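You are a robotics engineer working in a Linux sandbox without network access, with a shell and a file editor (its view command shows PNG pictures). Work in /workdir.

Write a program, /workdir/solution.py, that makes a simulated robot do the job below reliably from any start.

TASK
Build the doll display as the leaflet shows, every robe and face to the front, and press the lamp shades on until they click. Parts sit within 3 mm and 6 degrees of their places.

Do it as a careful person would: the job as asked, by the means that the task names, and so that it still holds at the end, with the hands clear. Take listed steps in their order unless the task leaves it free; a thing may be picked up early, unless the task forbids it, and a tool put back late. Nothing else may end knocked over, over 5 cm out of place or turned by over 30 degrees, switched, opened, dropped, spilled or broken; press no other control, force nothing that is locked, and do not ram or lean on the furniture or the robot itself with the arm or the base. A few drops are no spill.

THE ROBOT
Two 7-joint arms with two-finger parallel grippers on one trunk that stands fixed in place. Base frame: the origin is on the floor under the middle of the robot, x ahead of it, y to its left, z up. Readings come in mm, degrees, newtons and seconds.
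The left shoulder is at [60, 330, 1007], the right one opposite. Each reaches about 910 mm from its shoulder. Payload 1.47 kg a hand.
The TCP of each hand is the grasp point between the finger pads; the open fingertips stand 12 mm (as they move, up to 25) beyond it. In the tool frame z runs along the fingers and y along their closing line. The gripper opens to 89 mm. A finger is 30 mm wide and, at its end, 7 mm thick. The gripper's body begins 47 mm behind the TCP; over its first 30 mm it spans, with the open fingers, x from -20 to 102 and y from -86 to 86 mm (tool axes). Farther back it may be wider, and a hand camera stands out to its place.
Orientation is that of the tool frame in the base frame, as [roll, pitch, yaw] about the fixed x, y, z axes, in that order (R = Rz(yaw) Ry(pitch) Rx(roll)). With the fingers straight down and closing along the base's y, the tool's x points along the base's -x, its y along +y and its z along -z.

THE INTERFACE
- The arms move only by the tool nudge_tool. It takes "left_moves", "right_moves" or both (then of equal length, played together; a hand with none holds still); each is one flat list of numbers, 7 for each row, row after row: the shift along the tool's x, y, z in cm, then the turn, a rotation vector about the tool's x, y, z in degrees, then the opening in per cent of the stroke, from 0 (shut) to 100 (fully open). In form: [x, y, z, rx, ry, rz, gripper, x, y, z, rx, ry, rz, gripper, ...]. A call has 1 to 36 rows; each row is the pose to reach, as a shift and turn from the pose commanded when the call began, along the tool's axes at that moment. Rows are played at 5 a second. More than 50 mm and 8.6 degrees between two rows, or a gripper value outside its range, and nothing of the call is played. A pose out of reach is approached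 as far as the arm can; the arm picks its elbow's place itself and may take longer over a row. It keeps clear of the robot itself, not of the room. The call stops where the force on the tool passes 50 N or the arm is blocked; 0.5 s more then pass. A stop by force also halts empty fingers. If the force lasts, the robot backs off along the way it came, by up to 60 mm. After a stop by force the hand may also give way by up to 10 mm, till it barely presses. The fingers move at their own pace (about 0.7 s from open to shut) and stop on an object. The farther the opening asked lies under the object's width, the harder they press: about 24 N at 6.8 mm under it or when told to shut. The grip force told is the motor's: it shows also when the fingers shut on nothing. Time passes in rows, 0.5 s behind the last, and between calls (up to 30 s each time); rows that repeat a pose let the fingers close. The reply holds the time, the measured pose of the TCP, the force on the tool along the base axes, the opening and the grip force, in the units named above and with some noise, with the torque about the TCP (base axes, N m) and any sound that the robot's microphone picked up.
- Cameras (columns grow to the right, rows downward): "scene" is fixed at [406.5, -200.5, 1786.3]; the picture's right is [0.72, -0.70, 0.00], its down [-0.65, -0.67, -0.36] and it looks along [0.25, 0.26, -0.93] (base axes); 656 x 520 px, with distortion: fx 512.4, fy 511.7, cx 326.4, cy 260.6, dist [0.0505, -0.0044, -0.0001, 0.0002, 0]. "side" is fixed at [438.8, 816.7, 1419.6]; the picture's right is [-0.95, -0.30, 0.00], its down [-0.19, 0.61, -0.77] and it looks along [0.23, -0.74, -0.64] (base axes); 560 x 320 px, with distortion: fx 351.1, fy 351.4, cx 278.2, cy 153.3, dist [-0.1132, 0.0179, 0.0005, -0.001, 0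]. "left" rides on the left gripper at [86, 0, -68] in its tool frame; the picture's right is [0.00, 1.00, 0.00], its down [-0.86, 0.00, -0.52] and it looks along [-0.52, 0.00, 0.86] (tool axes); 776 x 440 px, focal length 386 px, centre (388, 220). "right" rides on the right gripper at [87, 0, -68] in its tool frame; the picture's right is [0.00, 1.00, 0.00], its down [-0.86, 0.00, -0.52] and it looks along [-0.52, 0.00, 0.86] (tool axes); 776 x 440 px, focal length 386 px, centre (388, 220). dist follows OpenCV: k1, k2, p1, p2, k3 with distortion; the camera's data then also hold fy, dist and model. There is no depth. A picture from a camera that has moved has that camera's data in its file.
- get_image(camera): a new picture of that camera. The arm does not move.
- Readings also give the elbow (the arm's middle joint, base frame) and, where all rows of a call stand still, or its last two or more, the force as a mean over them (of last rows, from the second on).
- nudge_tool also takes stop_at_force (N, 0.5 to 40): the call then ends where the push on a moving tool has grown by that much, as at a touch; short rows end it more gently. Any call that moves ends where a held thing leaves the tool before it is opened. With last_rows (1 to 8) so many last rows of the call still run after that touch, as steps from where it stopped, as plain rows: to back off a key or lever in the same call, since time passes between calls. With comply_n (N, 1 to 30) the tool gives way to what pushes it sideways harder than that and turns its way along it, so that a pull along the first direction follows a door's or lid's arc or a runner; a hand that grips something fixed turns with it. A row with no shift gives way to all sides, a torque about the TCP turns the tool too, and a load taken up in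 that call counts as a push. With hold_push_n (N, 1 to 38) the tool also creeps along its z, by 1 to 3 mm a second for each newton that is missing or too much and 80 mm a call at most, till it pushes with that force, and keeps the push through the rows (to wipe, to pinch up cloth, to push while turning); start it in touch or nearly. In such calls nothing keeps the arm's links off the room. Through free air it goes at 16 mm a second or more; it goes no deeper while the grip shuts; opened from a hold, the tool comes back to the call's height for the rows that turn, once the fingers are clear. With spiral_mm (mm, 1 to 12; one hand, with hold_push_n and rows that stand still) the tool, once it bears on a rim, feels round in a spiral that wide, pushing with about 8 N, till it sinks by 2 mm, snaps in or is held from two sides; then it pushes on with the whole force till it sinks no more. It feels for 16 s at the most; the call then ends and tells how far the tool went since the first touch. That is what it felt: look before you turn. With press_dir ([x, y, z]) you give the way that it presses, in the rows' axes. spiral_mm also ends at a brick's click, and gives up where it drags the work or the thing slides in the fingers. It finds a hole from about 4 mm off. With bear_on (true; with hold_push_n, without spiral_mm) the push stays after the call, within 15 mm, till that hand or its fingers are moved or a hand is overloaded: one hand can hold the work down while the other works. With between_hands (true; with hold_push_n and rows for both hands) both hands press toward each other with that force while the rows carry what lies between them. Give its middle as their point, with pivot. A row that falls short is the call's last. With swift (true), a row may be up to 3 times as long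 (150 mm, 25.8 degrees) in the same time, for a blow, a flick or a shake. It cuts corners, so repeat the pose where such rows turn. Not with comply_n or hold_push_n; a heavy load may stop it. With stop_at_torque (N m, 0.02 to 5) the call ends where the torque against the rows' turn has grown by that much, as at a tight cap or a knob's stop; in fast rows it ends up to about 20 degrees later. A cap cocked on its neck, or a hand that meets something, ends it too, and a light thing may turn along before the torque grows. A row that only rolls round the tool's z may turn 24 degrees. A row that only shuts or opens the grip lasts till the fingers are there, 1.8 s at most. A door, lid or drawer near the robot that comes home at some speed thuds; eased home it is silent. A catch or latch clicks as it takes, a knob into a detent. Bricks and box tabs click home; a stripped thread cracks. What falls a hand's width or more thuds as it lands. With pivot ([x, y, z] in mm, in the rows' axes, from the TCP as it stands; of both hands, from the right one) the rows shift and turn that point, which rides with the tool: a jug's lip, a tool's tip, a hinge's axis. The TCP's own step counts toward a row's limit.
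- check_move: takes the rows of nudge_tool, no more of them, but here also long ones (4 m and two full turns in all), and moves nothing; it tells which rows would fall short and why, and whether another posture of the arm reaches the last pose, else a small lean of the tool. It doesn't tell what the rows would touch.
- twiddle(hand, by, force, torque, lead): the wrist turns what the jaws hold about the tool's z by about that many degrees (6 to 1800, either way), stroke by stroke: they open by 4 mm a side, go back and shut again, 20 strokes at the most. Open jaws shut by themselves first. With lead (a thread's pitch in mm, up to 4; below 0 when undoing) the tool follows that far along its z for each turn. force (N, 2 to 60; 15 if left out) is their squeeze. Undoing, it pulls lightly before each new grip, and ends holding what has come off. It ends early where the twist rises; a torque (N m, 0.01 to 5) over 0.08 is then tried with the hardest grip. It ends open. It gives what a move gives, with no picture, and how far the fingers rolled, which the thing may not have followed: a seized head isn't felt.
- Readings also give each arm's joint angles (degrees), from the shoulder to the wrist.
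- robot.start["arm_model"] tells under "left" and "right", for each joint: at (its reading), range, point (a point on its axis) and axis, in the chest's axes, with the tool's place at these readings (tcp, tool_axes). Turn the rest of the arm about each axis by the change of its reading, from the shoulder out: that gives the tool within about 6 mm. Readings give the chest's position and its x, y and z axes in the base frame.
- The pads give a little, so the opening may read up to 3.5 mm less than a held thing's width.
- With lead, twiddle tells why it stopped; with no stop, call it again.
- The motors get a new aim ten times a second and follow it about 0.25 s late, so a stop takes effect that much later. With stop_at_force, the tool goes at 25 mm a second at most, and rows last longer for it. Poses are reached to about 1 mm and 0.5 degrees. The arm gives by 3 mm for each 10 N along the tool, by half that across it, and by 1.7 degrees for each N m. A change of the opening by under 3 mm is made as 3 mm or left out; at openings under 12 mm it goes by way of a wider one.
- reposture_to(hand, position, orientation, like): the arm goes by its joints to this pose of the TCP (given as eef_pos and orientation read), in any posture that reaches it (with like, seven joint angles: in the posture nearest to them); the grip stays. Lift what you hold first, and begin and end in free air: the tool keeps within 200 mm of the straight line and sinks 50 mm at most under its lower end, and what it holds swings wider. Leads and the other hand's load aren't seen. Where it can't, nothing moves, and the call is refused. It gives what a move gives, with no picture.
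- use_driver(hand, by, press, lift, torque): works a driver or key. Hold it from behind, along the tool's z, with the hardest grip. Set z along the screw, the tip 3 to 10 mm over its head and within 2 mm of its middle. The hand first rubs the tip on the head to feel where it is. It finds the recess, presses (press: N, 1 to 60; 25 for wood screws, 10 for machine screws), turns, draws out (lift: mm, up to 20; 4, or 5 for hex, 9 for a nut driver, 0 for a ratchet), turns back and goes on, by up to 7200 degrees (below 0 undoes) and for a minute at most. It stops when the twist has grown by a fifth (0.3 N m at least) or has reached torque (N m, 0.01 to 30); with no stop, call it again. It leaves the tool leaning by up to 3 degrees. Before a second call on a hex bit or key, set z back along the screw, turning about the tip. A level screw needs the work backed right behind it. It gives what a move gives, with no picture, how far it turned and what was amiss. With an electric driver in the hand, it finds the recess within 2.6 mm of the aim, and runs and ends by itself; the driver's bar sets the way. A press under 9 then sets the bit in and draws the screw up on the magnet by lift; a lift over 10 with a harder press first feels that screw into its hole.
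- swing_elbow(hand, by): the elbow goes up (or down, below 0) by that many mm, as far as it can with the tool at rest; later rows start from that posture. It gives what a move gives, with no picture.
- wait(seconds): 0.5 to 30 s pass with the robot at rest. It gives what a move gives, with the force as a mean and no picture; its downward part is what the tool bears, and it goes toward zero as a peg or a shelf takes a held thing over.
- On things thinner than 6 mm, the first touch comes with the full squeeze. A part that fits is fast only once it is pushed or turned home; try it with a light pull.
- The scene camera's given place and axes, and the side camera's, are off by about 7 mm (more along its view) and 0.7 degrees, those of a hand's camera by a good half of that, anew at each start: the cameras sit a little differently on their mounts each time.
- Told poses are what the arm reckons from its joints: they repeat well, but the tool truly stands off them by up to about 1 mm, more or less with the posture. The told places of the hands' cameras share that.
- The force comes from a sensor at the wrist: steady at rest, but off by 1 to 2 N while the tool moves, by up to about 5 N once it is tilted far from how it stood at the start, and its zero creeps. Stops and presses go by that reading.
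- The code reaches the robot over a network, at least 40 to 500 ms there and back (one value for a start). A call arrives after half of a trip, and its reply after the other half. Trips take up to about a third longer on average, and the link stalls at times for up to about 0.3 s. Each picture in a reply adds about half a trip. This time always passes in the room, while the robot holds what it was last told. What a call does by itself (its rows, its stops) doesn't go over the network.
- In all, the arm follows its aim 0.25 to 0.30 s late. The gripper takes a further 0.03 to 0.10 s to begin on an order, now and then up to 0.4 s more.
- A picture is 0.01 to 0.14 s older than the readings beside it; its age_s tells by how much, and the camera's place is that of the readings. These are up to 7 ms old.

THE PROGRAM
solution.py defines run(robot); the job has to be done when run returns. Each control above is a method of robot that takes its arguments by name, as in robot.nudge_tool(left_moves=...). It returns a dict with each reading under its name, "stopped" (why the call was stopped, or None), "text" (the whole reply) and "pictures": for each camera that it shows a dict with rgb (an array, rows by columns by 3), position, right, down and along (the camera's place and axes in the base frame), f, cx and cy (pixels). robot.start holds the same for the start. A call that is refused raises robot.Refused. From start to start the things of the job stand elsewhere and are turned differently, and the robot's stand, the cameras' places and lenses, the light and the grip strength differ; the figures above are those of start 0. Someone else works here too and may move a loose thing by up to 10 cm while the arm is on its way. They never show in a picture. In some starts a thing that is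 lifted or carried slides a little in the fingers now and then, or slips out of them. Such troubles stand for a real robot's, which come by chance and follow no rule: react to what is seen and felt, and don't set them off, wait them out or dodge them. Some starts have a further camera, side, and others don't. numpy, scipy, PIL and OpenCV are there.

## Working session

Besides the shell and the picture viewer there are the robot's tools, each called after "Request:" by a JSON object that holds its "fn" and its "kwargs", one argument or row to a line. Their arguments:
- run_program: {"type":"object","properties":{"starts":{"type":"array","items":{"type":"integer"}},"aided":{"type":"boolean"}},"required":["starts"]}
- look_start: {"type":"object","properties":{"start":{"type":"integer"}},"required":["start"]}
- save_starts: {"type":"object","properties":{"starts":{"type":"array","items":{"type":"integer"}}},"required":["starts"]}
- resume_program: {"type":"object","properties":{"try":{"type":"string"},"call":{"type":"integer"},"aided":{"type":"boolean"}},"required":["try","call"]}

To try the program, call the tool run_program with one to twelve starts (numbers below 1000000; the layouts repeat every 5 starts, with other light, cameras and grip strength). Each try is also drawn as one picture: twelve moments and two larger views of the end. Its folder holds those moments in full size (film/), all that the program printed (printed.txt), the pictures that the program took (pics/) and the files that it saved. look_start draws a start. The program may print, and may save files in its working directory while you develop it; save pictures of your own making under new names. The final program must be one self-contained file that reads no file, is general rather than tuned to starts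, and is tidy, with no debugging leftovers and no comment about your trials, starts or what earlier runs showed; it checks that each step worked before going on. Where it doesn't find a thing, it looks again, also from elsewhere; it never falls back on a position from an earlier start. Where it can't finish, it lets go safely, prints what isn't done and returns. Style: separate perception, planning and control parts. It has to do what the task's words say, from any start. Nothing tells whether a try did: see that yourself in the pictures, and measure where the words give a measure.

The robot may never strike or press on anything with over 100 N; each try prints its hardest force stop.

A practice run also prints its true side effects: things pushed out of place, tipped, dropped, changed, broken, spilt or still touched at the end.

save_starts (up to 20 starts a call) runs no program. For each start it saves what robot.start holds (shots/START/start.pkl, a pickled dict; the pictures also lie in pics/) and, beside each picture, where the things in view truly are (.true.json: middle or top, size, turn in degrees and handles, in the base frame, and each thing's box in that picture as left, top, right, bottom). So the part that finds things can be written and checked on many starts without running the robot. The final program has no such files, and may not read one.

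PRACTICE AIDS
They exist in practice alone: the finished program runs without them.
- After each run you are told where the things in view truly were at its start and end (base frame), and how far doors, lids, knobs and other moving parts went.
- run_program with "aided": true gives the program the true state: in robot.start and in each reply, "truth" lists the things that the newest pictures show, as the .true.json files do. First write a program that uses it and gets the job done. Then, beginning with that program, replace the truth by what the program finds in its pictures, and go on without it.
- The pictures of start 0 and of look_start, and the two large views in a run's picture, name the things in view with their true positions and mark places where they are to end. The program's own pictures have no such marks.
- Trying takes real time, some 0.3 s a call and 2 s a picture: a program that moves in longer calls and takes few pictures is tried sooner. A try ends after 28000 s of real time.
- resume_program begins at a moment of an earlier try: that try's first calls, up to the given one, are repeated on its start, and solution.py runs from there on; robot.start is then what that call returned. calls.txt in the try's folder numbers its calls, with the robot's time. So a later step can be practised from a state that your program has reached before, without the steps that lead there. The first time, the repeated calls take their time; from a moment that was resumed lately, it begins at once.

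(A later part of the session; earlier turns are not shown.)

```bash
cd /workdir/dev; cat s0_head.py s1_solids.py s3_fit.py
```

```text
import itertools

import cv2
import numpy as np
from scipy.ndimage import gaussian_filter1d, maximum_filter1d
from scipy.spatial import ConvexHull
from scipy.spatial.transform import Rotation

UP = np.array([0., 0., 1.])


def unit(v):
    v = np.asarray(v, float)
    return v / np.maximum(np.linalg.norm(v, axis=-1, keepdims=True), 1e-9)


def wrap(angle, period=360.):
    return (angle + period / 2) % period - period / 2


class Pose:
    """A place (mm) and a rotation. a @ b chains two poses; a(points) maps points."""

    def __init__(self, p=(0, 0, 0), R=None):
        self.p = np.array(p, float)
        self.R = np.eye(3) if R is None else np.array(R, float)

    @staticmethod
    def upright(p, yaw=0.):
        return Pose(p, Rotation.from_euler('z', yaw, degrees=True).as_matrix())

    def __matmul__(self, other):
        return Pose(self(other.p), self.R @ other.R)

    def __call__(self, points):
        return np.asarray(points, float) @ self.R.T + self.p

    def inverse(self):
        return Pose(-self.R.T @ self.p, self.R.T)

    def shifted(self, by):
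        return Pose(self.p + by, self.R)

    def turned(self, rotvec, about):
        """This pose after a turn (rotation vector in degrees, outer axes) about a point."""
        turn = Rotation.from_rotvec(np.array(rotvec, float), degrees=True).as_matrix()
        return Pose(about + turn @ (self.p - about), turn @ self.R)

    def turn_to(self, other):
        return Rotation.from_matrix(other.R @ self.R.T).as_rotvec(degrees=True)

    @property
    def yaw(self):
        return np.degrees(np.arctan2(self.R[1, 0] - self.R[0, 1], self.R[0, 0] + self.R[1, 1]))

    @property
    def tilt(self):
        return np.degrees(np.arccos(np.clip(self.R[2, 2], -1, 1)))
class Solid:
    """A convex piece. tone: the colour direction in which it stands out (ANY: either way, None: not traced)."""

    def __init__(self, points, tone=None):
        self.points, self.tone = np.asarray(points, float), tone
        self.centre = (self.points.min(0) + self.points.max(0)) / 2
        self.radius = np.linalg.norm(self.points - self.centre, axis=1).max()
        normals = FACINGS
        if len(self.points) <= 60:
            normals = np.unique(ConvexHull(self.points).equations[:, :3].round(5), axis=0)
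        self.normals, self.offsets = normals, (self.points @ normals.T).max(0)

    def distance(self, points):
        return (points @ self.normals.T - self.offsets).max(-1)

    def hides(self, eye, points, grow):
        """Which sight lines from eye pass through the piece (grown by so many mm) before their points."""
        rays = points - eye
        length = np.linalg.norm(rays, axis=1)
        room = self.offsets + grow - self.normals @ eye
        rate = (rays / length[:, None]) @ self.normals.T
        at = room / np.where(np.abs(rate) < 1e-9, 1e-9, rate)
        enter = np.where(rate <= -1e-9, at, 0).max(1)
        leave = np.where(rate > -1e-9, at, np.inf).min(1)
        return (enter < leave) & (enter < length - 0.5)


class Mark:
    """A painted edge or a rim. Seen from outside, the side that has the tone lies left of its points' way."""

    def __init__(self, points, normals, tone):
        self.points, self.tone = np.asarray(points, float), tone
        self.normals = np.broadcast_to(unit(normals), self.points.shape)


class Shape:
    def __init__(self, solids, marks=()):
        self.solids, self.marks = list(solids), list(marks)
        self.points = np.concatenate([piece.points for piece in self.solids + self.marks])
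        self.centre = (self.points.min(0) + self.points.max(0)) / 2
        self.radius = np.linalg.norm(self.points - self.centre, axis=1).max()

    def distance(self, points):
        return np.min([solid.distance(points) for solid in self.solids], axis=0)


def ring(radius, z, at=(0, 0), count=48, depth=1.):
    """A closed level circle, counter-clockwise; depth squashes it along x."""
    angle = np.linspace(0, 2 * np.pi, count + 1)
    return np.c_[at[0] + depth * radius * np.cos(angle), at[1] + radius * np.sin(angle), np.full(count + 1, z)]


def lathe(profile, tone=None, at=(0, 0), count=48, depth=1.):
    return Solid(np.concatenate([ring(r, z, at, count, depth)[:-1] for r, z in profile]), tone)


def ball(radius, z, tone=None, stretch=1.):
    angle = np.radians(np.linspace(-87, 87, 25))
    return lathe(zip(radius * np.cos(angle), z + stretch * radius * np.sin(angle)), tone)


def box(x, y, z, tone=None):
    return Solid(list(itertools.product(x, y, z)), tone)


def frame(x, y, z, tone):
    """A level rectangle whose inside has the tone."""
    return Mark([(x[i], y[j], z) for i, j in ((0, 0), (1, 0), (1, 1), (0, 1), (0, 0))], UP, tone)


FACINGS = unit(np.concatenate([ring(np.cos(e), np.sin(e), count=16)[:-1] for e in np.radians([-60, -30, 0, 15, 30, 60])]
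                              + [[UP, -UP]]))
ANY, DARK, LIGHT = np.zeros(3), unit([-1, -1, -1]), unit([1, 1, 1])
RED, GOLD, COOL = unit([2, -1, -1]), unit([1, 0.4, -1]), unit([-1, -0.5, 0.7])
class View:
    """A picture with its camera's pose (x right, y down, z along) and the things that may block its sight."""

    def __init__(self, picture, camera, blockers=()):
        self.rgb = np.asarray(picture['rgb'], np.float32)
        self.f, self.centre = picture['f'], np.array([picture['cx'], picture['cy']]) - 0.5
        self.camera, self.blockers = camera, list(blockers)

    def project(self, points):
        local = (points - self.camera.p) @ self.camera.R
        return self.centre + self.f * local[..., :2] / np.maximum(local[..., 2:], 1.)

    def rays(self, pixels):
        flat = (np.asarray(pixels, float) - self.centre) / self.f
        return np.concatenate([flat, np.ones_like(flat[..., :1])], axis=-1) @ self.camera.R.T

    def at_height(self, pixels, z):
        rays = self.rays(pixels)
        return self.camera.p + rays * (z - self.camera.p[2]) / np.minimum(rays[..., 2:], -1e-3)

    def contains(self, pixels, border=3):
        return np.all((pixels > border) & (pixels < np.array(self.rgb.shape[1::-1]) - 1 - border), axis=-1)

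    def sample(self, pixels, image=None):
        grid = pixels.astype(np.float32)
        return cv2.remap(self.rgb if image is None else image, grid[..., 0], grid[..., 1], cv2.INTER_LINEAR,
                         borderMode=cv2.BORDER_REPLICATE)


def hidden_by(shape, pose, eye, points, grow, skip=None):
    """Which points a shape hides from the eye."""
    back = pose.inverse()
    eye, points = back(eye), back(points)
    rays, hidden = unit(points - eye), np.zeros(len(points), bool)
    for index, solid in enumerate(shape.solids):
        near = np.linalg.norm(np.cross(rays, solid.centre - eye), axis=1) < solid.radius + 2
        if skip is not None:
            near &= skip != index
        if near.any():
            hidden[near] |= solid.hides(eye, points[near], grow)
    return hidden


def spread(pixels, spacing):
    """Even samples along a polyline, as (segment, share of it); those at its sharp corners are left out."""
    steps = np.diff(pixels, axis=0)
    lengths = np.linalg.norm(steps, axis=1)
    ends = np.r_[0, np.cumsum(lengths)]
    at = np.arange(spacing / 2, min(ends[-1], 6000), spacing)
    segment, before, after = (np.clip(np.searchsorted(ends, at + d) - 1, 0, len(steps) - 1) for d in (0, -1.5, 1.5))
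    smooth = np.sum(unit(steps[before]) * unit(steps[after]), axis=1) > 0.8
    return segment[smooth], ((at - ends[segment]) / np.maximum(lengths[segment], 1e-9))[smooth]


class Outline:
    """The edges of a shape that a view should show: points on the shape, outward normals in the picture, tones."""

    def __init__(self, shape, pose, view, blockers=(), spacing=3.):
        rows, first = [np.zeros((0, 9))], 0
        eye = view.camera.p
        for index, piece in enumerate(shape.solids + shape.marks):
            start, first = first, first + len(piece.points)
            if piece.tone is None:
                continue
            points = pose(piece.points)
            if ((points - eye) @ view.camera.R[:, 2]).min() < 10:
                continue
            pixels = view.project(points)
            if isinstance(piece, Solid):
                order = cv2.convexHull(pixels.astype(np.float32), clockwise=True, returnPoints=False)[:, 0]
                order = np.r_[order, order[0]]
            else:
                order = np.arange(len(points))
            segment, share = spread(pixels[order], spacing)
            a, b = order[segment], order[segment + 1]
            way = unit(pixels[b] - pixels[a])
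            facing = np.ones(len(a), bool)
            if isinstance(piece, Mark):
                facing = np.sum(piece.normals[a] @ pose.R.T * unit(eye - points[a]), axis=1) > 0.25
            rows.append(np.c_[start + a, start + b, share, -way[:, 1], way[:, 0], np.full(len(a), index),
                              np.tile(piece.tone, (len(a), 1))][facing])
        rows = np.concatenate(rows)
        a, b, share = rows[:, 0].astype(int), rows[:, 1].astype(int), rows[:, 2:3]
        points = shape.points[a] * (1 - share) + shape.points[b] * share
        world = pose(points)
        seen = view.contains(view.project(world))
        seen[seen] &= ~hidden_by(shape, pose, eye, world[seen], -0.8, rows[seen, 5])
        for other, other_pose in list(blockers) + view.blockers:
            seen[seen] &= ~hidden_by(other, other_pose, eye, world[seen], 0.8)
        self.view, self.points, self.rows = view, points[seen], rows[seen]
        self.normals, self.piece, self.tones = rows[seen, 3:5], rows[seen, 5].astype(int), rows[seen, 6:]

    def across(self, pose):
        """Where the points fall, in pixels along their normals."""
        return np.sum(self.view.project(pose(self.points)) * self.normals, axis=1)

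    def edge_strength(self, pose, reach):
        """How strong an edge of the right tone lies at each half pixel along each normal."""
        offsets = np.arange(-reach, reach + 0.01, 0.5)
        lines = self.view.project(pose(self.points))[:, None] + offsets[:, None] * self.normals[:, None]
        sideways = self.normals[:, None, ::-1] * [1, -1]
        colours = sum(self.view.sample(lines + k * sideways) for k in (-1, 0, 1)) / 3
        inward = -2 * gaussian_filter1d(colours, 1.2, axis=1, order=1)
        size = np.linalg.norm(inward, axis=2)
        toned = np.einsum('nsc,nc->ns', inward, self.tones)
        return np.where(self.tones.any(1)[:, None], np.clip(2.5 * toned, 0, size), size)


def nearest_edges(strength, reach, width):
    """Offset (px) and strength of the most telling edge on each search line."""
    offsets = np.arange(-reach, reach + 0.01, 0.5)
    before, here, after = strength[:, :-2], strength[:, 1:-1], strength[:, 2:]
    merit = np.where((here > before) & (here >= after), here / (here + 12) * np.exp(-(offsets[1:-1] / width) ** 2 / 2), 0)
    best = merit.argmax(1)[:, None]
    before, here, after = (np.take_along_axis(v, best, 1)[:, 0] for v in (before, here, after))
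    shift = np.clip(0.25 * (before - after) / np.minimum(before - 2 * here + after, -1e-6), -0.25, 0.25)
    return offsets[best[:, 0] + 1] + shift, np.where(merit.max(1) > 0, here, 0)


class Fit:
    """The pose at which a shape's edges lie on those in the views.

    slack is how far the guess may be off: mm along and degrees about the axes, with turns about the pivot
    (a point of the shape). score is the share of edge samples that were met, spread the pose's uncertainty.
    """

    def __init__(self, shape, guess, views, slack, blockers=(), axes=np.eye(3), pivot=None, spacing=3.):
        self.shape, self.guess, self.views, self.blockers = shape, guess, views, blockers
        self.slack, self.axes, self.spacing = np.array(slack, float), axes, spacing
        self.pivot = guess(shape.centre if pivot is None else pivot)
        self.state, self.score, self.count, self.spread = np.zeros(6), 0., 0, self.slack.copy()
        for breadth in (1., 0.25):
            self.search(breadth)
        for width in (2., 1.2, 0.8, 0.6):
            self.refine(width)
        self.pose = self.pose_at(self.state)

    def pose_at(self, state):
        move = state * self.slack
        return self.guess.turned(self.axes @ move[3:], self.pivot).shifted(self.axes @ move[:3])

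    def linearise(self, spacing):
        pose = self.pose_at(self.state)
        outlines = [Outline(self.shape, pose, view, self.blockers, spacing) for view in self.views]
        outlines = [outline for outline in outlines if len(outline.points)]
        if not outlines:
            return pose, [], None
        places = [np.concatenate([outline.across(self.pose_at(self.state + step)) for outline in outlines])
                  for step in np.r_[np.zeros((1, 6)), 1e-3 * np.eye(6)]]
        return pose, outlines, 1e3 * (np.array(places[1:]) - places[0]).T

    def search(self, breadth):
        """A random search over the slack that narrows in on the best overlap with strong edges."""
        pose, outlines, slopes = self.linearise(1.5 * self.spacing)
        if not outlines:
            return
        extent = breadth * np.percentile(np.linalg.norm(slopes, axis=1), 90)
        reach = int(np.clip(1.5 * extent + 3, 4, 90))
        strength = np.concatenate([outline.edge_strength(pose, reach) for outline in outlines])
        strength = (strength / (strength + 12)).astype(np.float32)
        strength[:, [0, -1]] = 0
        random, lines = np.random.default_rng(0), np.arange(len(strength))
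        tries, scatter = np.zeros((1, 6)), 0.7 * breadth
        for count in (1500, 600, 600, 600):
            tries = np.r_[tries, tries[random.integers(len(tries), size=count)] + scatter * random.normal(size=(count, 6))]
            blur = max(1., 0.25 * extent * scatter / breadth)
            table = gaussian_filter1d(maximum_filter1d(strength, 2 * int(blur) + 1, axis=1), blur, axis=1)
            columns = np.clip(np.rint(2 * (tries @ slopes.T + reach)), 0, 4 * reach).astype(int)
            merit = table[lines, columns].mean(1) - 0.004 * np.sum((tries + self.state) ** 2, axis=1)
            tries, scatter = tries[np.argsort(-merit)[:20]], 0.35 * scatter
        self.state = self.state + tries[0]

    def refine(self, width):
        pose, self.outlines, slopes = self.linearise(self.spacing)
        if not self.outlines:
            self.score = self.count = 0
            return
        strength = np.concatenate([outline.edge_strength(pose, 5) for outline in self.outlines])
        offsets, strength = nearest_edges(strength, 5, 1.5 * width)
        step = np.zeros(6)
        for _ in range(5):
            miss = offsets - slopes @ step
            weights = strength ** 2 / (strength ** 2 + 64) / (1 + (miss / width) ** 2) ** 2
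            normal = slopes.T @ (weights[:, None] * slopes) + np.eye(6)
            step = np.linalg.solve(normal, slopes.T @ (weights * offsets) - self.state)
        self.state = self.state + step
        self.met = (np.abs(miss) < 1.) & (strength > 3)
        self.score, self.count = self.met.mean(), int(self.met.sum())
        self.spread = self.slack * np.sqrt(np.diag(np.linalg.inv(normal)))
```

```bash
cd /workdir/dev; cat kin.py devlib.py ba.py t4.py
```

```text
class Chain:
    """Kinematics of one arm, from the model that the robot tells."""
    EASE = np.array([0.15, 0.15, 1.0, 0.0, 0.7, 0.1, 0.25])

    def __init__(self, start, hand):
        model = start['arm_model'][hand]
        chest, axes = np.array(start['chest position']), np.array(start['chest axes']).T
        self.at = np.radians(model['at'])
        self.points = np.array(model['point']) @ axes.T + chest
        self.axes = np.array(model['axis']) @ axes.T
        self.axes /= np.linalg.norm(self.axes, axis=1, keepdims=True)
        self.tcp = axes @ np.array(model['tcp']) + chest
        self.tool = Rotation.from_matrix(axes @ np.array(model['tool_axes']).T).as_matrix()
        self.low, self.high = np.radians(model['range']).T
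        self.low[3] = np.radians(28)
        self.cross = [np.cross(np.eye(3), a) for a in self.axes]
        self.shoulder = self.points[0]

    def forward(self, q):
        """TCP, tool axes, and each joint's point and axis at joint angles q (radians)."""
        R, t, points, axes = np.eye(3), np.zeros(3), [], []
        for point, axis, K, angle in zip(self.points, self.axes, self.cross, q - self.at):
            points.append(R @ point + t)
            axes.append(R @ axis)
            turn = np.eye(3) + np.sin(angle) * K + (1 - np.cos(angle)) * K @ K
            R, t = R @ turn, R @ (point - turn @ point) + t
        return R @ self.tcp + t, R @ self.tool, np.array(points), np.array(axes)

    def strain(self, q):
        """Residuals that grow with an awkward posture, and their slopes."""
        margin = np.radians([25, 20, 25, 14, 25, 20, 25])
        over = np.maximum(q - self.high + margin, 0) + np.minimum(q - self.low - margin, 0)
        return np.r_[self.EASE * q, 6 * over], np.r_[np.diag(self.EASE), np.diag(6. * (over != 0))]

    def solve(self, p, R, seed, rounds=40):
        """The least awkward posture near seed for a tool pose, and how far it misses in mm."""
        q = np.array(seed, float)
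        for _ in range(rounds):
            tcp, tool, points, axes = self.forward(q)
            miss = np.r_[p - tcp, 300 * Rotation.from_matrix(R @ tool.T).as_rotvec()]
            jac = np.r_[np.cross(axes, tcp - points).T, 300 * axes.T]
            strain, slope = self.strain(q)
            step = np.linalg.solve(jac.T @ jac + slope.T @ slope + 1.0 * np.eye(7), jac.T @ miss - slope.T @ strain)
            size = np.abs(step).max()
            q = np.clip(q + step * min(1, 0.25 / size), self.low, self.high)
            if size < 2e-3:
                break
        return q, float(np.linalg.norm(miss))
import glob, pickle, json, sys, time, os
for f in ('s0_head','s1_solids','s3_fit'): exec(open(f'/workdir/dev/{f}.py').read())
np.set_printoptions(precision=2,suppress=True,linewidth=170)
RUNS={'0a':'003_start0','0':'004_start0','1':'005_start1','2':'006_start2','3':'006_start3','4':'006_start4'}
def told(pic):
    return Pose(pic['position'], Rotation.from_matrix(np.c_[pic['right'],pic['down'],pic['along']]).as_matrix())
def load(run,tag): return pickle.load(open(f'/workdir/runs/{RUNS.get(run,run)}/{tag}.pkl','rb'))
def tags(run,pat): return sorted(os.path.basename(f)[:-4] for f in glob.glob(f'/workdir/runs/{RUNS.get(run,run)}/{pat}.pkl'))
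def truth(run): return json.load(open(f'/workdir/shots/{run[0]}/pics/000_scene.true.json'))['things']
def tpose(run,name,k=0):
    t=[t for t in truth(run) if name in t['name']][k]
    return Pose.upright([*t['centre'][:2],t['foot_top_z'][0]],t['yaw']+90)
def draw(view,items,scale=3,crop=None,gamma=0.75):
    """items: (outline,pose)"""
    im=(255*(view.rgb[...,::-1]/255)**gamma).astype(np.uint8)
    im=cv2.resize(im,None,fx=scale,fy=scale,interpolation=cv2.INTER_CUBIC); al=[]
    for o,pose in items:
        if not len(o.points): continue
        px=view.project(pose(o.points)); al.append(px)
        off,st=nearest_edges(o.edge_strength(pose,5),5,1.0)
        for q,a,b in zip(px,off,st):
            c=(0,255,0) if abs(a)<1 and b>3 else (255,0,255)
            cv2.circle(im,tuple(np.rint(((q+.5)*scale-.5)*16).astype(int)),16,c,-1,cv2.LINE_AA,4)
    if crop and al:
        al=np.concatenate(al); a=np.maximum(al.min(0)-crop,0)*scale; b=(al.max(0)+crop)*scale
        im=im[int(a[1]):int(b[1]),int(a[0]):int(b[0])]
    return im
def mont(ims,cols,out='/tmp/a.png',size=None):
    if size: ims=[cv2.resize(i,None,fx=size/max(i.shape[:2]),fy=size/max(i.shape[:2]),interpolation=cv2.INTER_AREA if size<max(i.shape[:2]) else cv2.INTER_CUBIC) for i in ims]
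    h,w=max(i.shape[0] for i in ims),max(i.shape[1] for i in ims)
    ims=[cv2.copyMakeBorder(i,0,h-i.shape[0],0,w-i.shape[1],0) for i in ims]
    while len(ims)%cols: ims.append(np.zeros_like(ims[0]))
    cv2.imwrite(out,np.vstack([np.hstack(ims[i:i+cols]) for i in range(0,len(ims),cols)]))
NOM=Pose([86.5,0,-67.3],Rotation.from_euler('xyz',[-31.15,0,90],degrees=True).as_matrix())
def slab(x,z,y,r,tone):
    a=np.radians(np.linspace(0,90,4)); c,s=r*np.cos(a),r*np.sin(a)
    pts=[(sx*(x-r+ci),yy,z[1]-r+si) for sx in(-1,1) for ci,si in zip(c,s) for yy in y]+[(sx*x,yy,z[0]) for sx in(-1,1) for yy in y]
    return Solid(pts,tone)
FP=dict(px=15,pz=12,pr=2.5,t1=2.,bx=16,bz=12.5,br=2.5,t2=7.,cx=8.5,cz=7.,cr=3.,t3=13.)
def fingers(P,w=44.4,dz=0):
    S=[]
    for s in(-1,1):
        S+=[slab(P['px'],(-22+dz,P['pz']+dz),(s*w,s*(w+P['t1'])),P['pr'],DARK),slab(P['bx'],(-22+dz,P['bz']+dz),(s*(w+P['t1']),s*(w+P['t2'])),P['br'],DARK),slab(P['cx'],(-22+dz,P['cz']+dz),(s*(w+P['t2']),s*(w+P['t3'])),P['cr'],DARK)]
        S+=[box((-17,17),(s*(w+2),s*(w+22)),(-45+dz,-21+dz))]
    return Shape(S)
def mounts(f='/tmp/m0.pkl'): return {k:Pose(*v) for k,v in pickle.load(open(f,'rb')).items()}
def getview(run,tag,M,fing=None):
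    d=load(run,tag); h='r' if tag[0]=='r' or tag.startswith('leaf') else 'l'
    tool=told(d['pic'])@NOM.inverse()
    v=View(d['pic'],tool@M[run[0],h],[(fing or fingers(FP),tool)]); v.tool=tool; v.tool2=Pose(d['p'],d['R']); v.key=(run[0],h); v.tag=tag
    return v
def rectify(v,pose,xr,yr,z,s=4,grid=10):
    X,Y=np.meshgrid(np.arange(xr[1],xr[0],-1/s),np.arange(yr[1],yr[0],-1/s),indexing='ij')
    im=v.sample(v.project(pose(np.dstack([X,Y,np.full_like(X,z)]))))[...,::-1]
    im=(255*(im/255)**.6).astype(np.uint8)
    for x in range(int(np.ceil(xr[0]/grid))*grid,int(xr[1]),grid):
        for y in range(int(np.ceil(yr[0]/grid))*grid,int(yr[1]),grid):
            cv2.circle(im,(int((yr[1]-y)*s),int((xr[1]-x)*s)),2 if x%50==0 and y%50==0 else 1,(255,255,0),-1)
    return im
exec(open('/workdir/dev/devlib.py').read())
import scipy.sparse as sp, scipy.sparse.linalg as spl
def mv(pose,d,about=None):
    return pose.turned(d[3:],pose.p if about is None else about).shifted(d[:3])
def local(d): return Pose(d[:3],Rotation.from_rotvec(np.array(d[3:]),degrees=True).as_matrix())
class BA:
    """vars: name -> [value array, prior mean, sigma]; obs: dict(shape=fn(P), pname, pose=fn(vals), cam=fn(vals), deps, view, blockers)"""
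    def __init__(s): s.v={}; s.obs=[]; s.keys={}
    def var(s,n,val,sig): val=np.array(val,float); s.v[n]=[val,val.copy(),np.broadcast_to(np.array(sig,float),val.shape).copy()]
    def shapevar(s,n,P,sig): s.keys[n]=list(P); s.var(n,list(P.values()),[sig.get(k,sig.get('*',2)) for k in P])
    def P(s,n,val=None): return dict(zip(s.keys[n],s.v[n][0] if val is None else val))
    def step(s,width,makers,w0=1.):
        off={};n=0
        for k,v in s.v.items(): off[k]=n; n+=len(v[0])
        vals={k:v[0] for k,v in s.v.items()}
        shp={k:mk(s.P(k)) for k,mk in makers.items()}
        dsh={k:[(mk(s.P(k,vals[k]+1e-3*e)).points-shp[k].points)*1e3 for e in np.eye(len(vals[k]))] for k,mk in makers.items()}
        H=np.zeros((n,n)); g=np.zeros(n); stats=[]
        for o in s.obs:
            v=o['view']; v.camera=o['cam'](vals); pose=o['pose'](vals); S=shp[o['shape']]
            ol=Outline(S,pose,v,o.get('blockers',()),o.get('spacing',3.)); o['ol']=ol; o['at']=pose
            if len(ol.points)<5: o['rms']=0; o['met']=0; continue
            r,st=nearest_edges(ol.edge_strength(pose,6),6,1.5*width)
            base=ol.across(pose); J=[];idx=[]
            for k in o['deps']:
                for i in range(len(vals[k])):
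                    vv=dict(vals); vv[k]=vals[k].copy(); vv[k][i]+=1e-3
                    v.camera=o['cam'](vv); J.append((ol.across(o['pose'](vv))-base)*1e3); idx.append(off[k]+i)
            v.camera=o['cam'](vals)
            a,b,sh=ol.rows[:,0].astype(int),ol.rows[:,1].astype(int),ol.rows[:,2:3]
            for i,d in enumerate(dsh[o['shape']]):
                J.append((np.sum(v.project(pose(ol.points+1e-3*(d[a]*(1-sh)+d[b]*sh)))*ol.normals,1)-base)*1e3); idx.append(off[o['shape']]+i)
            if 'bias' in o: J.append(np.ones(len(r))); idx.append(off[o['bias']]); r=r-vals[o['bias']][0]
            J=np.array(J).T; w=w0*o.get('w',1)*st**2/(st**2+64)/(1+(r/width)**2)**2
            H[np.ix_(idx,idx)]+=J.T@(w[:,None]*J); g[idx]+=J.T@(w*r)
            m=(abs(r)<1)&(st>3); o['met']=m.mean(); o['rms']=np.sqrt(np.mean(r[m]**2)) if m.any() else 0; o['res']=(r,m); stats.append((o['met'],o['rms']))
        for k,(val,mu,sig) in s.v.items():
            i=off[k]+np.arange(len(val)); H[i,i]+=1/sig**2; g[i]+=(mu-val)/sig**2
        d=np.linalg.solve(H,g); s.sd=np.sqrt(np.diag(np.linalg.inv(H))); s.off=off
        for k in s.v: s.v[k][0]=s.v[k][0]+d[off[k]:off[k]+len(s.v[k][0])]
        return np.mean(stats,0)
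    def show(s,k): print(k,' '.join('%s=%.2f(%.2f)'%(a,b,c) for (a,b),c in zip(s.P(k).items(),s.sd[s.off[k]:])))
def peg(r,rt,h,hc,z,at): return lathe([(r,z),(r,z+h-hc),(rt,z+h)],GOLD,at,24)
def dais(P):
    z=P['h']
    S=[box((-80,80),(-150,150),(0,z))]
    S+=[peg(P['fr'],P['frt'],P['fh'],P['fc'],z,(P['fx'],k*P['fy'])) for k in(-1,0,1)]+[peg(P['br'],P['brt'],P['bh'],P['bc'],z,(P['bx'],k*P['by'])) for k in(-1,1)]
    Mk=[frame((P['m0'],P['m1']),(-P['my'],P['my']),z+P['mt'],RED),frame((-P['L'],P['L']),(-P['W'],P['W']),z,ANY)]
    Mk+=[frame((P['sx']-P['sw'],P['sx']+P['sw']),(k*P['sp']-P['sl'],k*P['sp']+P['sl']),z,DARK) for k in(-1,0,1)]
    Mk+=[frame((P['qx']-P['qw'],P['qx']+P['qw']),(k*P['qy']-P['qw'],k*P['qy']+P['qw']),z,ANY) for k in(-1,1)]
    return Shape(S,Mk)
DP=dict(h=18,L=80,W=150,fr=4.5,frt=3,fh=12,fc=4,fx=-46,fy=60,br=5,brt=3.3,bh=13,bc=4,bx=26,by=75,m0=-76,m1=-12,my=95,mt=.3,sx=68,sw=3.3,sp=90,sl=43.3,qx=-46,qy=122,qw=13.3)
def stepshape(P):
    z=P['h']
    return Shape([box((-P['L'],P['L']),(-P['W'],P['W']),(0,z),RED)]+[peg(P['fr'],P['frt'],P['fh'],P['fc'],z,(P['fx'],k*P['fy'])) for k in(-1,1)],
       [Mark(ring(P['hr'],z,(P['hx'],k*P['hy']),24),UP,DARK) for k in(-1,1)]+[frame((-P['L'],P['L']),(-P['W'],P['W']),z,LIGHT)])
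SP=dict(h=39,L=28,W=135,fr=4.5,frt=3,fh=12,fc=4,fx=0,fy=42,hr=4.4,hx=0,hy=110)
def fing2(P,w=44.4):
    S=[]
    for s in(-1,1):
        S+=[slab(P['px'],(-26,P['pz']),(s*(w+P['w']),s*(w+P['t1'])),P['pr'],DARK),slab(P['bx'],(-26,P['bz']),(s*(w+P['t1']),s*(w+P['t2'])),P['br'],DARK),slab(P['cx'],(-26,P['cz']),(s*(w+P['t2']),s*(w+P['t3'])),P['cr'],DARK)]
        S+=[box((-17,17),(s*(w+2),s*(w+22)),(-45,-21))]
        S+=[box((-10,17),(s*(w-.5),s*(w+3)),(-30,P['pz']*0+9))]
    return Shape(S)
FP2=dict(FP,w=0,t2=6.6,bz=12.2,cz=5)
exec(open('/workdir/dev/ba.py').read())
mode=sys.argv[1]; vs=float(sys.argv[2])
M=mounts(); B=BA()
B.shapevar('dais',DP,{'mt':.3}); B.shapevar('step',SP,{}); B.shapevar('fing',FP2,{})
mk=dict(dais=dais,step=stepshape,fing=fing2)
for run in '01234':
    for h in 'lr':
        B.var(('m',run,h),np.zeros(6),[5,5,5,1,1,1])
        D=[load(run,t) for t in tags(run,h+'??')]
        pic=dict(D[0]['pic']); pic['rgb']=np.percentile([d['pic']['rgb'] for d in D],75,axis=0)
        B.var(('b',run,h),[0],.3)
        B.obs.append(dict(shape='fing',view=View(pic,NOM),cam=lambda V,k=(run,h):M[k]@local(V[('m',)+k]),pose=lambda V:Pose(),deps=[('m',run,h)],w=float(sys.argv[3]),name=(run,h,'fing'),bias=('b',run,h),spacing=2))
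    for name,S in(('dais',dais(DP)),('step',stepshape(SP))):
        B.var((name,run),np.zeros(6),[3,3,2,.1,.1,2]); p0=tpose(run,name)
        for t in tags(run,'[lr][sdt]?')+tags(run,'rh?'):
            v=getview(run,t,M); bl=[(Shape([box((-3,3),(-43,43),(0,155))]),tpose(run,'leaf',k)) for k in range(3)]
            if len(Outline(S,p0,v,bl).points)<150: continue
            if ('v',run,t) not in B.v: B.var(('v',run,t),np.zeros(6),[vs]*3+[vs/8]*3)
            tool=v.tool if mode=='cam' else v.tool2
            B.obs.append(dict(shape=name,view=v,blockers=bl,cam=lambda V,k=v.key,tool=tool,kv=('v',run,t):mv(tool,V[kv])@M[k]@local(V[('m',)+k]),pose=lambda V,p0=p0,k=(name,run):mv(p0,V[k]),deps=[('m',)+v.key,(name,run),('v',run,t)],name=(run,t,name),spacing=5))
for w in (4,3,3,2,2,1.5,1,1,.7,.7,.5,.5): r=B.step(w,mk)
print(r)
for k in mk: B.show(k)
out={}
for run in '01234':
    for h in 'lr':
        m=M[run,h]@local(B.v['m',run,h][0]); out[run,h]=(m.p,m.R)
        E=np.array([v[0] for k,v in B.v.items() if k[0]=='v' and k[1]==run and k[2][0]==h])
        print(run,h,'dm',B.v['m',run,h][0],'bias',B.v['b',run,h][0],'view mean',E.mean(0),'sd',E.std(0))
    print('  dais',B.v['dais',run][0],'step',B.v['step',run][0])
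print([('%.2f/%.2f'%(o['met'],o['rms'])) for o in B.obs if o['shape']=='fing'])
pickle.dump(out,open(f'/tmp/m_{mode}.pkl','wb')); pickle.dump({k:v[0] for k,v in B.v.items()},open(f'/tmp/ba_{mode}.pkl','wb'))
```

```bash
cd /workdir; cat solution.py; cat dev/mont.py; cat shots/0/pics/000_scene.true.json | head -c 3000; ls /tmp/*.pkl; ls runs/004_start0
```

```text
import numpy as np, cv2, pickle, os, time
from scipy.spatial.transform import Rotation as Rot

def rpy(o): return Rot.from_euler('xyz', o, degrees=True).as_matrix()
def Rz(a): return Rot.from_euler('z', a, degrees=True).as_matrix()
def down(yaw=0., pitch=0.):
    return Rz(yaw) @ Rot.from_euler('y', -pitch, degrees=True).as_matrix() @ np.diag([-1., 1, -1])
def top(yaw=0., pitch=0.):
    return Rz(yaw) @ Rot.from_euler('y', -pitch, degrees=True).as_matrix() @ np.diag([1., -1, -1])

class Arm:
    def __init__(s, robot, name):
        s.r, s.n = robot, name
        s.take(robot.start); s.grip = 100
    def take(s, rep):
        s.rep = rep
        s.p = np.array(rep[s.n + '_eef_pos']); s.R = rpy(rep[s.n + '_orientation'])
        s.f = np.array(rep[s.n + '_contact_force']); s.w = rep[s.n + '_width']
    def rows(s, p, R, grip, step=40., turn=8.):
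        d = s.R.T @ (np.array(p, float) - s.p)
        rv = Rot.from_matrix(s.R.T @ R).as_rotvec(degrees=True)
        n = int(max(1, np.ceil(np.linalg.norm(d) / step), np.ceil(np.linalg.norm(rv) / turn)))
        return [list(d * k / n / 10) + list(rv * k / n) + [grip] for k in range(1, n + 1)]
    def go(s, p, R=None, grip=None, step=40., hold=0, **kw):
        R = s.R if R is None else R
        if grip is not None: s.grip = grip
        while True:
            rows = s.rows(p, R, s.grip, step)
            rows += [rows[-1]] * hold
            rep = s.r.nudge_tool(**{s.n + '_moves': [float(v) for r in rows[:36] for v in r]}, **kw)
            s.take(rep)
            if len(rows) <= 36 or rep['stopped']: break
        if rep['stopped']: print('STOP', rep['stopped'])
        e = np.linalg.norm(s.p - p)
        if e > 2: print('short', s.n, np.round(p), s.p, s.rep[s.n + '_joint angles'])
        return rep
    def flip(s, p):
        sg = 1 if s.n == 'left' else -1
        s.go(p, down(sg * 90)); s.go(p, top())
    def look(s, tag=None):
        rep = s.r.get_image(camera=s.n)
        pic = rep['pictures'][s.n]
        if tag:
            pickle.dump(dict(pic=pic, p=s.p, R=s.R, w=s.w, truth=rep.get('truth')), open(f'{tag}.pkl', 'wb'))
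            cv2.imwrite(f'{tag}.png', pic['rgb'][..., ::-1])
        return pic
    def cam_at(s, target, dist, R):
        c = np.array(target) - R @ np.array([-0.518, 0, 0.8554]) * dist
        return c - R @ np.array([86.5, 0, -68]), R
class Chain:
    """Kinematics of one arm, from the model that the robot tells."""
    EASE = np.array([0.15, 0.15, 1.0, 0.0, 0.7, 0.1, 0.25])

    def __init__(self, start, hand):
        model = start['arm_model'][hand]
        chest, axes = np.array(start['chest position']), np.array(start['chest axes']).T
        self.at = np.radians(model['at'])
        self.points = np.array(model['point']) @ axes.T + chest
        self.axes = np.array(model['axis']) @ axes.T
        self.axes /= np.linalg.norm(self.axes, axis=1, keepdims=True)
        self.tcp = axes @ np.array(model['tcp']) + chest
        self.tool = Rotation.from_matrix(axes @ np.array(model['tool_axes']).T).as_matrix()
        self.low, self.high = np.radians(model['range']).T
        self.low[3] = np.radians(28)
        self.cross = [np.cross(np.eye(3), a) for a in self.axes]
        self.shoulder = self.points[0]

    def forward(self, q):
        """TCP, tool axes, and each joint's point and axis at joint angles q (radians)."""
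        R, t, points, axes = np.eye(3), np.zeros(3), [], []
        for point, axis, K, angle in zip(self.points, self.axes, self.cross, q - self.at):
            points.append(R @ point + t)
            axes.append(R @ axis)
            turn = np.eye(3) + np.sin(angle) * K + (1 - np.cos(angle)) * K @ K
            R, t = R @ turn, R @ (point - turn @ point) + t
        return R @ self.tcp + t, R @ self.tool, np.array(points), np.array(axes)

    def strain(self, q):
        """Residuals that grow with an awkward posture, and their slopes."""
        margin = np.radians([25, 20, 25, 14, 25, 20, 25])
        over = np.maximum(q - self.high + margin, 0) + np.minimum(q - self.low - margin, 0)
        return np.r_[self.EASE * q, 6 * over], np.r_[np.diag(self.EASE), np.diag(6. * (over != 0))]

    def solve(self, p, R, seed, rounds=40):
        """The least awkward posture near seed for a tool pose, and how far it misses in mm."""
        q = np.array(seed, float)
        for _ in range(rounds):
            tcp, tool, points, axes = self.forward(q)
            miss = np.r_[p - tcp, 300 * Rotation.from_matrix(R @ tool.T).as_rotvec()]
            jac = np.r_[np.cross(axes, tcp - points).T, 300 * axes.T]
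            strain, slope = self.strain(q)
            step = np.linalg.solve(jac.T @ jac + slope.T @ slope + 1.0 * np.eye(7), jac.T @ miss - slope.T @ strain)
            size = np.abs(step).max()
            q = np.clip(q + step * min(1, 0.25 / size), self.low, self.high)
            if size < 2e-3:
                break
        return q, float(np.linalg.norm(miss))
Rotation=Rot
def run(robot):
    np.set_printoptions(precision=1,suppress=True)
    T = robot.start['truth']
    def where(n, k=0): return np.array([t for t in T if n in t['name']][k]['centre'])
    R_ = Arm(robot, 'right'); L_ = Arm(robot, 'left')
    for A in (R_,L_): A.c=Chain(robot.start,A.n)
    def post(A,p,R):
        q,m=A.c.solve(np.array(p,float),R,np.radians([0,20,0,110,0,30,0]))
        if m>1: print('unreach',p); return
        t0=A.rep['time']
        try:
            rep=robot.reposture_to(hand=A.n,position=[float(v) for v in p],orientation=[float(v) for v in Rot.from_matrix(R).as_euler('xyz',degrees=True)],like=[float(v) for v in np.degrees(q)])
        except robot.Refused as e:
            print('refused',e); return
        A.take(rep)
        pass
    post(L_,[480,330,1050],top(0,20)); post(R_,[480,-330,1050],top(0,20))
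    def views(A, tag, V, zmin):
        for i,(tg,dist,az,t) in enumerate(V):
            p,R=A.cam_at(tg,dist,top(az,t))
            if p[2]<zmin: p=p-R@np.array([-0.518,0,0.8554])*(zmin-p[2])/-(R@np.array([-0.518,0,0.8554]))[2]
            post(A,p,R)
            A.look(f'{tag}{i}')
    views(R_,'rs',[([740,-260,740],400,0,40),([600,-260,740],400,0,31),([680,-60,740],400,15,40)],950)
    d=where('dais'); h=where('bare',2)+[-25,0,0]
    views(R_,'rd',[(d,270,10,45),(d,270,70,40),(d,270,25,65),(d+[-60,-40,0],270,-20,35)],930)
    views(R_,'rh',[(h,180,-20,45),(h,170,10,75),(h,170,40,55)],860)
    views(R_,'rb',[(where('blue')+[0,-45,0],180,15,55)],860)
    views(R_,'rp',[(where('purple'),180,10,55),([700,-400,760],190,-10,60)],850)
    post(R_,[450,-400,1050],top(0,20))
    views(L_,'ls',[([740,330,740],420,0,40),([600,330,740],420,0,31),([660,100,740],420,-15,40)],1000)
    s=where('step')
    views(L_,'ld',[(d,270,-10,45),(d,270,-70,35),(d,270,-25,65),(d,260,15,35),(s,270,-90,45)],950)
    st=where('stem')+[0,-25,0]; lf=where('leaf',1)+[0,0,50]
    views(L_,'ll',[(lf,200,-80,45),(lf,200,0,50),(lf,200,70,45)],970)
    views(L_,'lt',[(st,200,-20,60),(st+[40,120,0],240,20,60)],920)
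import sys,cv2,numpy as np
out,cols=sys.argv[1],int(sys.argv[2])
sc=float(sys.argv[3])
ims=[cv2.imread(f) for f in sys.argv[4:]]
h,w=max(i.shape[0] for i in ims),max(i.shape[1] for i in ims)
ims=[cv2.copyMakeBorder(i,0,h-i.shape[0],0,w-i.shape[1],0) for i in ims]
while len(ims)%cols: ims.append(np.zeros_like(ims[0]))
m=np.vstack([np.hstack(ims[i:i+cols]) for i in range(0,len(ims),cols)])
cv2.imwrite(out,cv2.resize(m,None,fx=sc,fy=sc,interpolation=cv2.INTER_CUBIC if sc>1 else cv2.INTER_AREA))
{"time_s": 0.0, "things": [{"name": "black dais", "centre": [715.0, 64.0, 755.0], "size": [300.0, 160.0, 31.0], "yaw": -92.0, "tilt": 0, "foot_top_z": [740.0, 771.0], "box": [275, 200, 427, 348]}, {"name": "red step", "centre": [560.0, 69.0, 765.0], "size": [270.0, 56.0, 51.0], "yaw": -80.0, "tilt": 0, "foot_top_z": [740.0, 791.0], "box": [233, 266, 357, 368]}, {"name": "gold screen leaf", "centre": [724.0, 365.0, 823.0], "size": [86.0, 6.0, 155.0], "yaw": -2.0, "tilt": 3, "foot_top_z": [746.0, 901.0], "box": [232, 127, 271, 191]}, {"name": "gold screen leaf", "centre": [723.0, 320.0, 823.0], "size": [86.0, 6.0, 155.0], "yaw": -2.0, "tilt": 3, "foot_top_z": [746.0, 901.0], "box": [246, 141, 286, 204]}, {"name": "gold screen leaf", "centre": [722.0, 267.0, 823.0], "size": [86.0, 6.0, 155.0], "yaw": -2.0, "tilt": 3, "foot_top_z": [746.0, 901.0], "box": [266, 160, 302, 218]}, {"name": "blue doll body", "centre": [823.0, -136.0, 763.0], "size": [52.0, 49.0, 47.0], "yaw": -93.0, "tilt": 0, "foot_top_z": [740.0, 787.0], "box": [441, 287, 467, 313]}, {"name": "tall-hatted doll head", "centre": [694.0, -215.0, 779.0], "size": [25.0, 25.0, 63.0], "yaw": -94.0, "tilt": 0, "foot_top_z": [748.0, 811.0], "box": [438, 362, 452, 377]}, {"name": "purple doll body", "centre": [571.0, -243.0, 763.0],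 "size": [52.0, 49.0, 47.0], "yaw": -109.0, "tilt": 0, "foot_top_z": [740.0, 787.0], "box": [396, 413, 424, 443]}, {"name": "crowned doll head", "centre": [690.0, -159.0, 773.0], "size": [25.0, 25.0, 50.0], "yaw": -76.0, "tilt": 0, "foot_top_z": [748.0, 798.0], "box": [414, 342, 429, 356]}, {"name": "pink doll body", "centre": [827.0, -226.0, 760.0], "size": [44.0, 42.0, 40.0], "yaw": -59.0, "tilt": 0, "foot_top_z": [740.0, 780.0], "box": [478, 319, 501, 342]}, {"name": "bare doll head", "centre": [747.0, -240.0, 771.0], "size": [25.0, 25.0, 46.0], "yaw": -103.0, "tilt": 0, "foot_top_z": [748.0, 794.0], "box": [465, 353, 480, 366]}, {"name": "yellow doll body", "centre": [557.0, -154.0, 760.0], "size": [44.0, 42.0, 40.0], "yaw": -117.0, "tilt": 0, "foot_top_z": [740.0, 780.0], "box": [359, 387, 382, 410]}, {"name": "bare doll head", "centre": [741.0, -128.0, 771.0], "size": [25.0, 25.0, 46.0], "yaw": -67.0, "tilt": 0, "foot_top_z": [748.0, 794.0], "box": [420, 315, 434, 328]}, {"name": "green doll body", "centre": [551.0, -315.0, 760.0], "size": [44.0, 42.0, 40.0], "yaw": -94.0, "tilt": 0, "foot_top_z": [740.0, 780.0], "box": [419, 453, 445, 480]}, {"name": "bare doll head", "centre": [744.0, -184.0, 771.0], "size": [25.0, 25.0, 46.0], "yaw": -85.0, "tilt": 0, "foot_top_z": [748.0, 794.0], "box": [442, 334, 456, 347]}, {"name": "black lamp stem", "centre": [594.0, 355.0, 785.0], "size": [24.0, 24.0, 73.0], "yaw": -90.0, "tilt": 0, "foot_top_z": [749.0, 822.0], "box": [208, 201, 223, 221]}]}/tmp/ba_cam.pkl
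/tmp/ba_tool.pkl
/tmp/m0.pkl
/tmp/m_cam.pkl
/tmp/m_tool.pkl
calls.txt
film
film.png
ld0.pkl
ld0.png
ld1.pkl
ld1.png
ld2.pkl
ld2.png
ld3.pkl
ld3.png
ld4.pkl
ld4.png
ld5.pkl
ld5.png
ld6.pkl
ld6.png
ll0.pkl
ll0.png
ll1.pkl
ll1.png
ll2.pkl
ll2.png
ls0.pkl
ls0.png
ls1.pkl
ls1.png
ls2.pkl
ls2.png
lt0.pkl
lt0.png
lt1.pkl
lt1.png
lt2.pkl
lt2.png
lt3.pkl
lt3.png
pics
printed.txt
rb0.pkl
rb0.png
rb1.pkl
rb1.png
rd0.pkl
rd0.png
rd1.pkl
rd1.png
rd2.pkl
rd2.png
rd3.pkl
rd3.png
rh0.pkl
rh0.png
rh1.pkl
rh1.png
rh2.pkl
rh2.png
rh3.pkl
rh3.png
rp0.pkl
rp0.png
rp1.pkl
rp1.png
rp2.pkl
rp2.png
rp3.pkl
rp3.png
rp4.pkl
rp4.png
rs0.pkl
rs0.png
rs1.pkl
rs1.png
rs2.pkl
rs2.png
solution.py
```

View /workdir/start0/pics/000_scene.png

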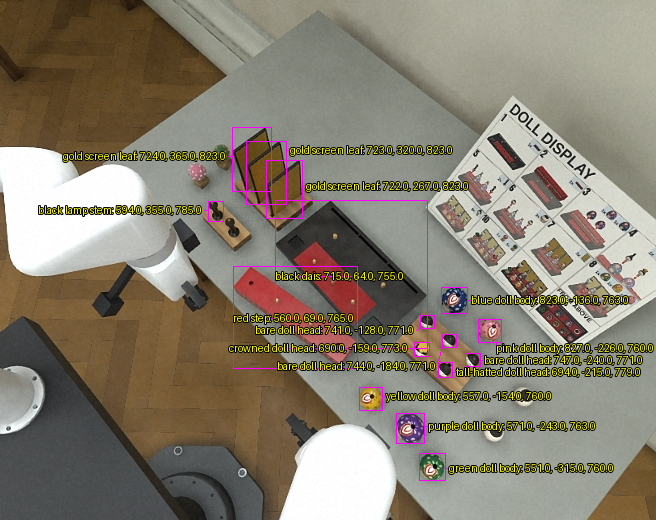

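```bash
cd /workdir; cp /tmp/m0.pkl /tmp/m_cam.pkl /tmp/m_tool.pkl /tmp/ba_cam.pkl dev/; r=runs/005_start1; python3 dev/mont.py /tmp/a.png 2 1.0 $r/rs0.png $r/ls0.png $r/rh0.png $r/rh1.png $r/rp0.png $r/rp1.png $r/lt0.png $r/lt1.png
```

```text
(no output)
```

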